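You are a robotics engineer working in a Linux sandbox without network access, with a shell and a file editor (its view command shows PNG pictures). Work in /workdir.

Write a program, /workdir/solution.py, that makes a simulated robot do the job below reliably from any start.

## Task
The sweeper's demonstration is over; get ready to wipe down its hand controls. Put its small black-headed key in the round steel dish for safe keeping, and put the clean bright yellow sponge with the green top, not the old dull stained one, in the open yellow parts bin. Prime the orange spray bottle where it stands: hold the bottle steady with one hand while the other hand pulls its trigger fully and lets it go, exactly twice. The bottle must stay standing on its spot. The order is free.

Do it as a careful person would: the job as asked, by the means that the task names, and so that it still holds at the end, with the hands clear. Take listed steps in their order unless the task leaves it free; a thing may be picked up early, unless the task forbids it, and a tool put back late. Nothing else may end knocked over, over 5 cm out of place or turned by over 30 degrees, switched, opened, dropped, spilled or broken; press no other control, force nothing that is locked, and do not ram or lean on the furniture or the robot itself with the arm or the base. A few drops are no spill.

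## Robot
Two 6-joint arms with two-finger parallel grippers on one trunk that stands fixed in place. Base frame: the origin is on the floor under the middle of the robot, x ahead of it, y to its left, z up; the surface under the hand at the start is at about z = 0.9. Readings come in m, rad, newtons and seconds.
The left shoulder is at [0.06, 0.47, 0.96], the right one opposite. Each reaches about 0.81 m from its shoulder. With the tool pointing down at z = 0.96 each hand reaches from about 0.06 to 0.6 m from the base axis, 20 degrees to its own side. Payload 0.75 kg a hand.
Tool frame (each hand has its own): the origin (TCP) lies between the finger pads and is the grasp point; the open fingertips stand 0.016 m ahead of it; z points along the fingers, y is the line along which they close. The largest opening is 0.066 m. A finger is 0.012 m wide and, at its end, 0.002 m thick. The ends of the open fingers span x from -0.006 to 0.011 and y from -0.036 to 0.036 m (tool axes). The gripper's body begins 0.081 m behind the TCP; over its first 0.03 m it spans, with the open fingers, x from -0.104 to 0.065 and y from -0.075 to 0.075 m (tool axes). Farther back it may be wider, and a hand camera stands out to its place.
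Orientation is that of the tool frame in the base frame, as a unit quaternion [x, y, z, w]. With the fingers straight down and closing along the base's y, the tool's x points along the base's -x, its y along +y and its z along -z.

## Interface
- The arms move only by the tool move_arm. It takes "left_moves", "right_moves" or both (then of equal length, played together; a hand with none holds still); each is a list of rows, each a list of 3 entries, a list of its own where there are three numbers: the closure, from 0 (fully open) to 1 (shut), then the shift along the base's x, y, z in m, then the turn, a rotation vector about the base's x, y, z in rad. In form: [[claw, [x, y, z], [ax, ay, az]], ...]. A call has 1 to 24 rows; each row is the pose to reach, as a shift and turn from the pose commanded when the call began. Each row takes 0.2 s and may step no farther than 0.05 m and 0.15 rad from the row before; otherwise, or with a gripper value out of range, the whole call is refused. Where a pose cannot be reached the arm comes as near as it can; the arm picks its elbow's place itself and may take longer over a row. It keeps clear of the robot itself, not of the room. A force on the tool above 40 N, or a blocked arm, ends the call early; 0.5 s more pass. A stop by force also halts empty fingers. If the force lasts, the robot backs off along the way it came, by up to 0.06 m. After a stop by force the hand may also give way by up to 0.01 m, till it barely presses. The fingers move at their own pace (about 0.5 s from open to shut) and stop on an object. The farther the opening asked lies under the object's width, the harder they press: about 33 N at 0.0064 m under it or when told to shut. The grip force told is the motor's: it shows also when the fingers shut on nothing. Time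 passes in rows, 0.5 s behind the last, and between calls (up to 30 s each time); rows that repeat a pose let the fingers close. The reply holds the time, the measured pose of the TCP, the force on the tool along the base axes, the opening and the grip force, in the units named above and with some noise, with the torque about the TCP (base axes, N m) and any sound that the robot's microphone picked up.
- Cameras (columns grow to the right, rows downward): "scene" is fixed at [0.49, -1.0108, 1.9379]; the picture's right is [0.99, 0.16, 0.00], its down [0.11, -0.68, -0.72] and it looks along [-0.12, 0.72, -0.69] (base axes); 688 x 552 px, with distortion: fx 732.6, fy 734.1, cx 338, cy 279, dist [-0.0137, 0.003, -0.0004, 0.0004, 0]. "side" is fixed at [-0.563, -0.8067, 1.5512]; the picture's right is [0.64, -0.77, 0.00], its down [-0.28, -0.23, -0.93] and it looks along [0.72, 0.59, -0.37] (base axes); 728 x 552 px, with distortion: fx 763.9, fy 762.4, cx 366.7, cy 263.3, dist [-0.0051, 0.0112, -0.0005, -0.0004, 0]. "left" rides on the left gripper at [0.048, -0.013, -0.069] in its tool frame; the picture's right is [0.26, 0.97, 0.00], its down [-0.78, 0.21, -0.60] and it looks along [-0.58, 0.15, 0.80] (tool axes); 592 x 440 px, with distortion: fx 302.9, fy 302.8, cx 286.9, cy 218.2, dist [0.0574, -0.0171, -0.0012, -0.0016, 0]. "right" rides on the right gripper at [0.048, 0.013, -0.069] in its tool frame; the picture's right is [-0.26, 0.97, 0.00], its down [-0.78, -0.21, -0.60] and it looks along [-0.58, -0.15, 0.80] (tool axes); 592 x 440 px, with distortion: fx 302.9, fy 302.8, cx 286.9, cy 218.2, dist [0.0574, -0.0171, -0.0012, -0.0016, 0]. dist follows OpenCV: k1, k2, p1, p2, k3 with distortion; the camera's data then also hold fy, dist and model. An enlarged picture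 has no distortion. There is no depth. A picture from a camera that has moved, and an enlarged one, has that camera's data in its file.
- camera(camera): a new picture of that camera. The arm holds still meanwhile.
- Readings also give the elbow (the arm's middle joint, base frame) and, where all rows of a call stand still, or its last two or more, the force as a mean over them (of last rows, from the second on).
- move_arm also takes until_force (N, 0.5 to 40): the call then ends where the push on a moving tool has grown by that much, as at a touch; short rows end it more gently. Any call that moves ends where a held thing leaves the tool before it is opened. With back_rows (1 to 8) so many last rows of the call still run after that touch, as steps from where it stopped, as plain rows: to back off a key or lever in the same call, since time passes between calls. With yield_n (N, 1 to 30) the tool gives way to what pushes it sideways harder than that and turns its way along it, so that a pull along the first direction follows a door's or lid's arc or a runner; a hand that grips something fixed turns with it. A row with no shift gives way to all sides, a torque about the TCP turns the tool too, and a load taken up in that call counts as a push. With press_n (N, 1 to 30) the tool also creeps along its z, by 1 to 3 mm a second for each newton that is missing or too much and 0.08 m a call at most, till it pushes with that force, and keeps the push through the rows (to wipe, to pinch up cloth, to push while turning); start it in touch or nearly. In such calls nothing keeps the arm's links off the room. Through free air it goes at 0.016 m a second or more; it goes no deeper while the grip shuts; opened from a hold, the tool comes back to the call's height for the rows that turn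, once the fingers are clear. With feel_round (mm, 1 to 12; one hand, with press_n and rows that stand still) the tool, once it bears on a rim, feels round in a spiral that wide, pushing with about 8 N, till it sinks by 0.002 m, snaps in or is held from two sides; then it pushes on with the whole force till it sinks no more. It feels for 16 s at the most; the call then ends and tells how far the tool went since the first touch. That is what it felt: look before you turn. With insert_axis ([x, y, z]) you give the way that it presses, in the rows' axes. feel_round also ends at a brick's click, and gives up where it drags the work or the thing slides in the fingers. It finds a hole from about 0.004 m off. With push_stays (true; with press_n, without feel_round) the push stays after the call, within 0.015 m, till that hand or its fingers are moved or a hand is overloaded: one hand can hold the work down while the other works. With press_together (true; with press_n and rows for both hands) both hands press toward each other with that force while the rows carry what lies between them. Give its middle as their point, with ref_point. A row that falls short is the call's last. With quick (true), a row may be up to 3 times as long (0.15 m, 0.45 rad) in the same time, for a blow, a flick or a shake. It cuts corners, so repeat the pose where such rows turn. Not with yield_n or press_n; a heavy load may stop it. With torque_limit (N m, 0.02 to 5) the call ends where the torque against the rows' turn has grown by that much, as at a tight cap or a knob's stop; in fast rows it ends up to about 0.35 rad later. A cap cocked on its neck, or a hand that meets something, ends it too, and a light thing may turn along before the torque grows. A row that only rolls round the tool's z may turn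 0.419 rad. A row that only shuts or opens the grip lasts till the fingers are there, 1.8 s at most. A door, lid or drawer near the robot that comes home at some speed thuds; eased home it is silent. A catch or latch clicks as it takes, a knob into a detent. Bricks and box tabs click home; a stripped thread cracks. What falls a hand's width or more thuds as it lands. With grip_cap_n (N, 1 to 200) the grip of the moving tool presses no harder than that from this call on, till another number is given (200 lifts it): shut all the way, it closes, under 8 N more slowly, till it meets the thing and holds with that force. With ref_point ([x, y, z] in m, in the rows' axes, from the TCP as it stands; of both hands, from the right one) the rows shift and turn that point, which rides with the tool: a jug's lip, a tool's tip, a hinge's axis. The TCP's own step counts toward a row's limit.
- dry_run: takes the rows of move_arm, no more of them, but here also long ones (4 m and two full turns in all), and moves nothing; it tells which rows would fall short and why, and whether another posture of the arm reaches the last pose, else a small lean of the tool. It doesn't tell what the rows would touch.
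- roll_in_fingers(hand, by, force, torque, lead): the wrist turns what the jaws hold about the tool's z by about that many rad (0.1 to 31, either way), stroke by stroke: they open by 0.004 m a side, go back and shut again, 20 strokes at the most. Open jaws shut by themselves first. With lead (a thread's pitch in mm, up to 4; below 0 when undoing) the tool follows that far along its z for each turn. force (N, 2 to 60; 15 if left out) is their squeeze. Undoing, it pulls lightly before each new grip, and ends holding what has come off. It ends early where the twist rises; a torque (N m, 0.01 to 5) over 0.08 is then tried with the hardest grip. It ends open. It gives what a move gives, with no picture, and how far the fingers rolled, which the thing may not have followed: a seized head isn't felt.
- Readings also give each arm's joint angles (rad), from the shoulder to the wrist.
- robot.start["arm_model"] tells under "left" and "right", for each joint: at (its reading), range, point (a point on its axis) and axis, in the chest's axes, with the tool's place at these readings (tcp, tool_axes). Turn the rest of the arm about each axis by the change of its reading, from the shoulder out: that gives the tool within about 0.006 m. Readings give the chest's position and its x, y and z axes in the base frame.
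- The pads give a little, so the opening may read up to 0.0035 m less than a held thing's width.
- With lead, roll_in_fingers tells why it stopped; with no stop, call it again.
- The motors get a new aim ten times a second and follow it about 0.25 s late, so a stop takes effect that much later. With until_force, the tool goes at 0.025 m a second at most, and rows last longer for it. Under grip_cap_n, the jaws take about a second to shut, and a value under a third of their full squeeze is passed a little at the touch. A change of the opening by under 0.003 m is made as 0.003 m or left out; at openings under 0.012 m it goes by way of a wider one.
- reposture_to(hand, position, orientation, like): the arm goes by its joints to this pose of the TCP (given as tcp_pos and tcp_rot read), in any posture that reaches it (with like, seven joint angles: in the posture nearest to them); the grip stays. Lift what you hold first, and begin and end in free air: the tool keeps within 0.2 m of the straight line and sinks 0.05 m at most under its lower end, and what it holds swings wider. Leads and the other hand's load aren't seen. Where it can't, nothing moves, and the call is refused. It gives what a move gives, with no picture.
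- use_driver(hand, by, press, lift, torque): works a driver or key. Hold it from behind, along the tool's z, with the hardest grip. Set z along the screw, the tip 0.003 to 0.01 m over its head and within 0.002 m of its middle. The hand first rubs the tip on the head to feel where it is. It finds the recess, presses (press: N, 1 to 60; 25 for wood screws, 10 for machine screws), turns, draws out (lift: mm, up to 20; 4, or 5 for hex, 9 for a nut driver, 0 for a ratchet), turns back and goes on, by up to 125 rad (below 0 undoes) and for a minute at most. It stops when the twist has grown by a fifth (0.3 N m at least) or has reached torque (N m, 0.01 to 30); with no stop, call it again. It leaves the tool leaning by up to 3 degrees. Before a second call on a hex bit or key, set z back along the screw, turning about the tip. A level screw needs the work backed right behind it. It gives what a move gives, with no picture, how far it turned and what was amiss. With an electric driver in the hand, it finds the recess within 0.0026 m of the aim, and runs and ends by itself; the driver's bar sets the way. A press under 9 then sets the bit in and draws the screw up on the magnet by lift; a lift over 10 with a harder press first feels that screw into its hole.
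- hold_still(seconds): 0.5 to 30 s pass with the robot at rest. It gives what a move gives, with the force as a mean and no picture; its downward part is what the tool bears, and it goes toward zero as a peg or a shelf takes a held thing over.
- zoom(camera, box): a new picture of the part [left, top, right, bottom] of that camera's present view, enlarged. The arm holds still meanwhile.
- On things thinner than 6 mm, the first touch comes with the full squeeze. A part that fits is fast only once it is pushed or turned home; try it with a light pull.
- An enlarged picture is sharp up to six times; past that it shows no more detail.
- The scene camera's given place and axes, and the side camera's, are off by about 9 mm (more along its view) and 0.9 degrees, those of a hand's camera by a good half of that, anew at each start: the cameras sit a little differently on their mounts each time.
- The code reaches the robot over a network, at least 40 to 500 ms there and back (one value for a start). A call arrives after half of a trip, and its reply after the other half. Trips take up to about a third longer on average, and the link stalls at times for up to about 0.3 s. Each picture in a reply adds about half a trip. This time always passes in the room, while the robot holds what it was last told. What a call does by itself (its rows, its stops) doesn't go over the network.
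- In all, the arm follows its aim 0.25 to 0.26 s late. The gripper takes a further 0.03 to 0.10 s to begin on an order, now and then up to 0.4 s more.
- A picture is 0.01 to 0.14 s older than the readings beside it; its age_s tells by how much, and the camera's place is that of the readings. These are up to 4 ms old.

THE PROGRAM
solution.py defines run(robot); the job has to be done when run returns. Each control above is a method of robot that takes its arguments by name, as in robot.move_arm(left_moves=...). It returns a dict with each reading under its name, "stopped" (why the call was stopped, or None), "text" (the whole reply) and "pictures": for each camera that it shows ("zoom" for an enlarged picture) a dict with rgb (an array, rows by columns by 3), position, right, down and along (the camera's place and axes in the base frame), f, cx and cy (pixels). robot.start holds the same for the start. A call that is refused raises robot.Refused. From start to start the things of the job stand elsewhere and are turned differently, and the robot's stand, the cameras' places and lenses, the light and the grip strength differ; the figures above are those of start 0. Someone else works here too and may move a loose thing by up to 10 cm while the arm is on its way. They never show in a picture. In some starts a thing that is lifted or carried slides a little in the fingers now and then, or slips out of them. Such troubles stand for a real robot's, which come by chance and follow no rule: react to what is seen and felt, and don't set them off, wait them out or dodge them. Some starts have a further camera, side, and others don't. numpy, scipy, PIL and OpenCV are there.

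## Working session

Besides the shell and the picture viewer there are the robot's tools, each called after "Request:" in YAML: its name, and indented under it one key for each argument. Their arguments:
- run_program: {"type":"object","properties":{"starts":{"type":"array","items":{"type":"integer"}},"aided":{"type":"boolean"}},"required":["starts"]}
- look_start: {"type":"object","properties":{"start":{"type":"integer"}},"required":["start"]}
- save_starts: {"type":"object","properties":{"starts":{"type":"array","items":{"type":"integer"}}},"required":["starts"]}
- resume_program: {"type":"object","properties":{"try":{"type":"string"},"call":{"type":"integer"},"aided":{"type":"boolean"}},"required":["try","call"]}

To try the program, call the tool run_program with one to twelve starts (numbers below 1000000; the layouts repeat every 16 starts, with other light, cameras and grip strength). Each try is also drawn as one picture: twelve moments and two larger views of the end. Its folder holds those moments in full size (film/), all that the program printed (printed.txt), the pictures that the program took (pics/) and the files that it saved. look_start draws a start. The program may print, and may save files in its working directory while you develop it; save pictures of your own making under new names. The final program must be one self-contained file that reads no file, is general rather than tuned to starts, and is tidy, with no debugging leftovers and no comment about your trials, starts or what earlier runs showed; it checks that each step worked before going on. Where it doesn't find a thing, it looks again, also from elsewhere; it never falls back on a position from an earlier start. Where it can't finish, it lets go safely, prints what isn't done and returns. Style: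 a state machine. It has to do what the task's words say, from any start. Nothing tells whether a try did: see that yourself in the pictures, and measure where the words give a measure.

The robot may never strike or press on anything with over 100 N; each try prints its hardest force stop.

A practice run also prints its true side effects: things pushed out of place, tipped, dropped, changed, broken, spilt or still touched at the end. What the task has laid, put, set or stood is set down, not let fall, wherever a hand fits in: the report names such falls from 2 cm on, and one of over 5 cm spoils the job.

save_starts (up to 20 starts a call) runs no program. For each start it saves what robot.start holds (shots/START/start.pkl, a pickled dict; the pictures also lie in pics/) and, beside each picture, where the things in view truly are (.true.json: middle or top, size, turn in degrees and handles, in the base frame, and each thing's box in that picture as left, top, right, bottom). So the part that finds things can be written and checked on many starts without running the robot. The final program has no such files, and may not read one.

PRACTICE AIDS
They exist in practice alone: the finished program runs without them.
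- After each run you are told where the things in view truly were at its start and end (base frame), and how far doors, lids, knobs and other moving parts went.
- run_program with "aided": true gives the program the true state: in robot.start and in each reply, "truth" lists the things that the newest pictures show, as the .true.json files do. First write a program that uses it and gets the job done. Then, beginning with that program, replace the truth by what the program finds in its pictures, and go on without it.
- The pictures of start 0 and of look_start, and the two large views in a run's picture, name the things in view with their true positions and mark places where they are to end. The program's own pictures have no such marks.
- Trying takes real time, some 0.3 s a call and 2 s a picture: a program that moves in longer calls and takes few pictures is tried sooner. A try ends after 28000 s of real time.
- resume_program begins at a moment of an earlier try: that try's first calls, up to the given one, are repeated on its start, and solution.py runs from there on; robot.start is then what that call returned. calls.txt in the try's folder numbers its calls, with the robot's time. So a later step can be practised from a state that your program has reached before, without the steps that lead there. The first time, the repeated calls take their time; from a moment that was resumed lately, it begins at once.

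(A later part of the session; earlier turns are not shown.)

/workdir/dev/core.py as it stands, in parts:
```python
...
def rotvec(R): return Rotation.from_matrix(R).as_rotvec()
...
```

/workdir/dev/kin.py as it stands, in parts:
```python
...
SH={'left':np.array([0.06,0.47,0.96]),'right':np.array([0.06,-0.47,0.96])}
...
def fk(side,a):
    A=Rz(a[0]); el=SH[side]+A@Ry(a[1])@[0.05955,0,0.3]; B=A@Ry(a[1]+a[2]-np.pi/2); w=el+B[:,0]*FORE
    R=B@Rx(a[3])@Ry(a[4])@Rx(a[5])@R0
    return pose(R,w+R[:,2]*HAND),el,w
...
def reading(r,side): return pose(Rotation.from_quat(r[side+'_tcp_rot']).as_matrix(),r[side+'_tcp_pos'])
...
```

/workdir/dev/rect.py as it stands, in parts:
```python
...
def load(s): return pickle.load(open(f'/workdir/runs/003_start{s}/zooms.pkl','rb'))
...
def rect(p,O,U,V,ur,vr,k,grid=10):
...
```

```bash
cd /workdir/dev; python3 -c "import matplotlib; print(matplotlib.__version__)"; cat > sysid.py <<'E'
import pickle
from kin import *
log,pics=pickle.load(open('../runs/005_start8/log.pkl','rb'))
im=np.full((6*170,1000,3),255,np.uint8)
for si,side in enumerate(SH):
    L=[l for l in log if l[0]==side]; C=np.array([l[1] for l in L]); Q=np.array([l[2] for l in L])
    for j in range(6):
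        lag=(C-Q)[:,j]; dq=np.diff(Q[:,j],prepend=Q[0,j]); y0=j*170+85
        for g in np.arange(-0.06,0.061,0.01): cv2.line(im,(si*500,int(y0-g*1400)),(si*500+495,int(y0-g*1400)),(0,0,0) if abs(g)<1e-6 else (220,220,220),1)
        for i in range(len(L)):
            col=(0,0,255) if dq[i]>0.0025 else (255,0,0) if dq[i]<-0.0025 else (0,160,0)
            cv2.circle(im,(si*500+5+int(i*3.9),int(y0-lag[i]*1400)),2,col,-1)
        out=[]
        for k in range(5):
            s=slice(k*25,k*25+25); out.append('%6.1f %6.1f'%(1000*np.median(lag[s][dq[s]>0.0025]),1000*np.median(lag[s][dq[s]<-0.0025])))
        print(side,j,' | '.join(out))
p,r=pics[0]; print(reading(r,'right').round(3))
from rect import rect
H=reading(r,'right'); a=rect(p,H[:3,3],-H[:3,0],-H[:3,2],(-120,120),(-40,250),2.3,20)
W=np.full((1020,a.shape[1],3),255,np.uint8); W[:a.shape[0]]=(255*(a[...,::-1]/255)**0.6).astype(np.uint8)
cv2.imwrite('/tmp/a.png',np.hstack([im,W]))
E
python3 sysid.py 2>&1 | tail -22
```

```text
left 0   12.4    8.0 |    6.8    1.8 |    3.1   -0.5 |    2.1   -1.5 |    4.3   -0.9
left 1   -3.5  -29.1 |    2.3  -31.6 |  -10.5  -44.3 |   -2.5  -42.5 |    6.7  -28.0
left 2   11.2   -0.4 |    0.3  -14.4 |   -4.3    7.0 |   -4.3  -13.0 |   -4.4  -16.5
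left 3  -12.8  -16.2 |   -8.4  -14.0 |  -11.2   -7.0 |   19.3   11.7 |    1.5   -1.9
left 4   -8.3  -16.7 |    9.0    2.3 |    6.5    4.7 |    6.3    2.0 |    8.7    3.8
left 5    8.8    5.6 |   14.9    5.0 |    3.4    4.0 |  -15.7  -11.0 |    6.1    1.2
right 0   -7.7  -11.7 |   -0.3   -8.3 |    2.5   -4.0 |    5.0   -0.8 |    3.8   -3.0
right 1    0.7  -25.2 |    7.8  -27.2 |   -1.2  -32.6 |   -0.0  -37.8 |   11.8  -22.9
right 2   10.4   -4.0 |   -7.6  -22.9 |  -17.8  -33.5 |   -6.4  -20.9 |   -4.4  -22.2
right 3   14.7   12.2 |   14.3    8.7 |   13.0   15.0 |  -11.8  -17.0 |    4.0   -5.0
right 4   -5.2  -13.1 |   11.0    6.4 |    9.6    5.0 |    2.1   -2.0 |   10.9    1.4
right 5   -6.0   -9.6 |   -4.8   -9.9 |  -18.0  -12.4 |   18.3   14.9 |    1.4   -4.7
[[-0.     0.985  0.172  0.379]
 [ 1.     0.003 -0.014 -0.47 ]
 [-0.014  0.172 -0.985  1.163]
 [ 0.     0.     0.     1.   ]]Traceback (most recent call last):
  File "<string>", line 1, in <module>
    import matplotlib; print(matplotlib.__version__)
    ^^^^^^^^^^^^^^^^^
ModuleNotFoundError: No module named 'matplotlib'
```

View /tmp/a.png

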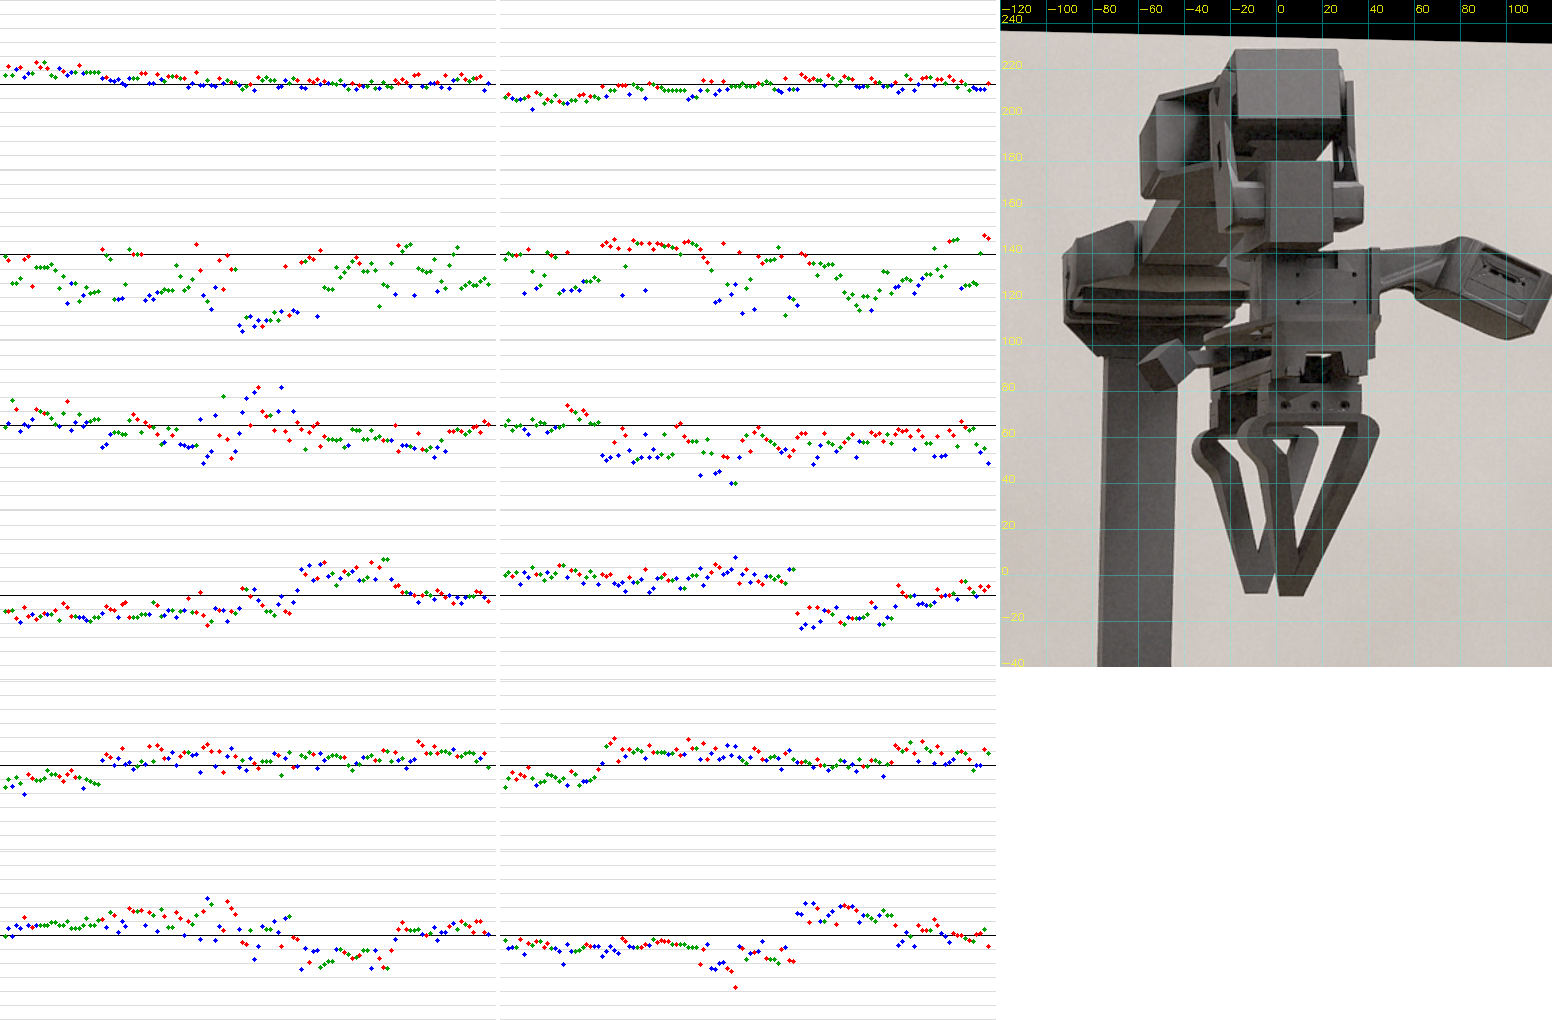

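```bash
cd /workdir/dev; cat > sysid2.py <<'E'
import pickle
from kin import *
log,pics=pickle.load(open('../runs/005_start8/log.pkl','rb'))
def jac(side,q):
    T=fk(side,q)[0]; J=np.zeros((6,6))
    for j in range(6):
        T2=fk(side,q+1e-5*np.eye(6)[j])[0]; J[:3,j]=(T2[:3,3]-T[:3,3])/1e-5; J[3:,j]=rotvec(T2[:3,:3]@T[:3,:3].T)/1e-5
    return J
for side in SH:
    L=[l for l in log if l[0]==side]; C=np.array([l[1] for l in L]); Q=np.array([l[2] for l in L])
    tau=np.array([jac(side,l[2]).T@np.r_[l[3],l[4]] for l in L])
    for j in range(6):
        lag=(C-Q)[:,j]; dq=np.diff(Q[:,j],prepend=Q[0,j]); dl=np.diff(lag); dt=np.diff(tau[:,j]); ok=np.ones(len(dl),bool); ok[24::25]=False
        k=(dl[ok]@dt[ok])/(dl[ok]@dl[ok]); out=[]
        for g in range(5):
            s=slice(g*25,g*25+25); u=tau[s,j][dq[s]>0.0025]; d=tau[s,j][dq[s]<-0.0025]; out.append('%5.2f(%.2f) %5.2f(%.2f)'%(np.median(u),u.std(),np.median(d),d.std()))
        print(side,j,'Kp %.0f res %.4f'%(k,np.std(dt[ok]/k-dl[ok])),' | '.join(out))
L=[l for l in log if l[0]=='right']; C=np.array([l[1] for l in L]); Q=np.array([l[2] for l in L]); tau=np.array([jac('right',l[2]).T@np.r_[l[3],l[4]] for l in L])
for i in range(76,98): print((1000*(C[i]-C[i-1])[:3]).round().astype(int),(1000*(Q[i]-Q[i-1])[:3]).round().astype(int),(1000*(C[i]-Q[i])[:3]).round().astype(int),tau[i,:3].round(2))
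E
python3 sysid2.py
```

```text
left 0 Kp -21 res 0.0845 -0.37(0.19)  0.23(0.23) | -0.35(1.05)  0.81(0.94) |  1.06(2.25) -0.18(2.50) |  0.23(1.54)  0.51(1.86) | -0.18(0.33)  0.37(0.43)
left 1 Kp -81 res 0.0192  1.38(0.23)  2.05(1.27) |  0.67(1.67)  0.38(0.93) | -0.96(2.10)  2.93(1.25) | -2.82(0.59)  2.18(0.30) |  1.05(0.00)  3.25(1.67)
left 2 Kp -144 res 0.0193 -3.12(1.33)  3.40(1.55) | -4.30(1.22)  4.05(1.97) |  1.23(1.31)  1.54(1.51) | -2.56(0.57)  1.08(1.16) | -4.68(3.20)  3.90(1.09)
left 3 Kp -14 res 0.0314 -0.09(0.20) -0.03(0.11) |  0.12(0.43)  0.11(0.47) | -0.50(0.47) -0.20(0.42) | -0.48(0.51) -0.40(0.43) | -0.08(0.22) -0.06(0.21)
left 4 Kp -27 res 0.0892  0.17(1.78)  0.39(2.06) | -0.26(2.86) -0.97(2.39) | -0.40(2.44)  0.94(2.62) |  0.55(1.65) -0.95(1.73) | -0.14(1.93)  2.20(2.42)
left 5 Kp -2 res 0.0437  0.00(0.03)  0.05(0.03) | -0.01(0.04) -0.00(0.04) | -0.01(0.03)  0.02(0.06) |  0.05(0.06) -0.03(0.08) | -0.02(0.05)  0.01(0.02)
right 0 Kp 3 res 0.7160 -0.40(0.27)  0.53(0.18) |  0.67(1.30)  1.04(1.23) |  0.32(0.89)  0.38(2.36) | -1.31(2.02)  0.38(1.51) | -0.75(0.45) -0.06(0.39)
right 1 Kp -89 res 0.0232  1.06(1.35)  1.38(1.06) |  1.59(1.97) -0.41(0.35) | -1.33(1.10)  3.76(0.75) | -2.99(0.69)  1.65(0.12) |  0.02(1.68) -0.49(1.55)
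right 2 Kp -389 res 0.0066 -4.36(0.82)  3.91(1.39) | -2.68(1.27)  5.77(2.84) | -2.08(2.34)  2.33(0.96) | -3.21(1.30)  3.73(1.64) | -4.78(0.92)  4.66(0.91)
right 3 Kp 5 res 0.1085 -0.25(0.18)  0.07(0.20) | -0.50(0.41) -0.10(0.60) | -0.03(0.49)  0.10(0.43) |  0.31(0.54)  0.54(0.64) | -0.17(0.32) -0.03(0.17)
right 4 Kp -232 res 0.0122  1.43(2.06) -1.31(1.00) |  0.78(2.90) -1.01(3.01) | -1.00(2.92) -1.18(2.80) |  0.07(2.42) -0.47(2.66) | -3.16(2.05) -0.10(2.26)
right 5 Kp -3 res 0.0236 -0.05(0.02)  0.03(0.03) |  0.01(0.05)  0.03(0.03) |  0.03(0.04) -0.02(0.05) | -0.05(0.06)  0.02(0.07) | -0.01(0.04)  0.01(0.04)
[24 76 32] [14 39 29] [ 7  1 -6] [-1.31 -3.22 -3.03]
[ 7 14 14] [ 9 15 14] [ 6  0 -6] [-0.97 -2.99 -3.01]
[15  0 -5] [17  6  2] [  3  -6 -13] [ 0.94 -1.65  0.05]
[ 44   0 -39] [ 42   0 -24] [  5  -6 -28] [2.35 1.04 4.36]
[  0  -9 -13] [  2   0 -18] [  3 -15 -23] [2.4  1.26 3.7 ]
[0 9 3] [ 0  0 -5] [  3  -6 -15] [ 1.72 -0.46  1.9 ]
[-48  -2  27] [-44   0  18] [-1 -8 -6] [-0.94 -2.28 -3.17]
[14  2 -5] [7 0 1] [  7  -7 -12] [-0.68 -1.65 -1.67]
[0 0 0] [2 0 2] [  5  -7 -14] [-1.24 -1.54 -2.03]
[ -5 -10 -10] [ 0  0 -5] [ -1 -17 -19] [2.61 1.84 3.77]
[3 2 3] [0 0 0] [  3 -15 -16] [0.38 0.35 1.04]
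[ 22 -12  11] [19  0  7] [  6 -27 -12] [-3.27  0.05 -3.5 ]
[-2 -5  3] [0 0 0] [  4 -31 -10] [-1.4   1.77 -0.73]
[11  3 13] [11  0 10] [  4 -28  -6] [-2.82  0.18 -3.23]
[-11 -10 -73] [ -6  -2 -56] [ -1 -36 -23] [0.68 4.42 3.76]
[-15  -4   8] [-14   0  -3] [ -2 -40 -12] [-1.49  3.26 -0.39]
[-4 10  0] [-5  0  0] [ -1 -30 -12] [0.38 2.74 1.24]
[0 0 0] [0 0 0] [ -1 -30 -12] [-0.4   2.48  1.12]
[ 34 -15  28] [28 -5 21] [  5 -40  -5] [-3.69  1.53 -3.59]
[0 6 7] [ 3 -2  9] [  2 -31  -7] [-3.84  1.43 -3.19]
[ 0  6 15] [ 0  0 14] [  2 -25  -6] [-2.2  -0.18 -3.46]
[-6 14  0] [-3  0  6] [ -1 -11 -12] [0.92 0.18 1.03]
```

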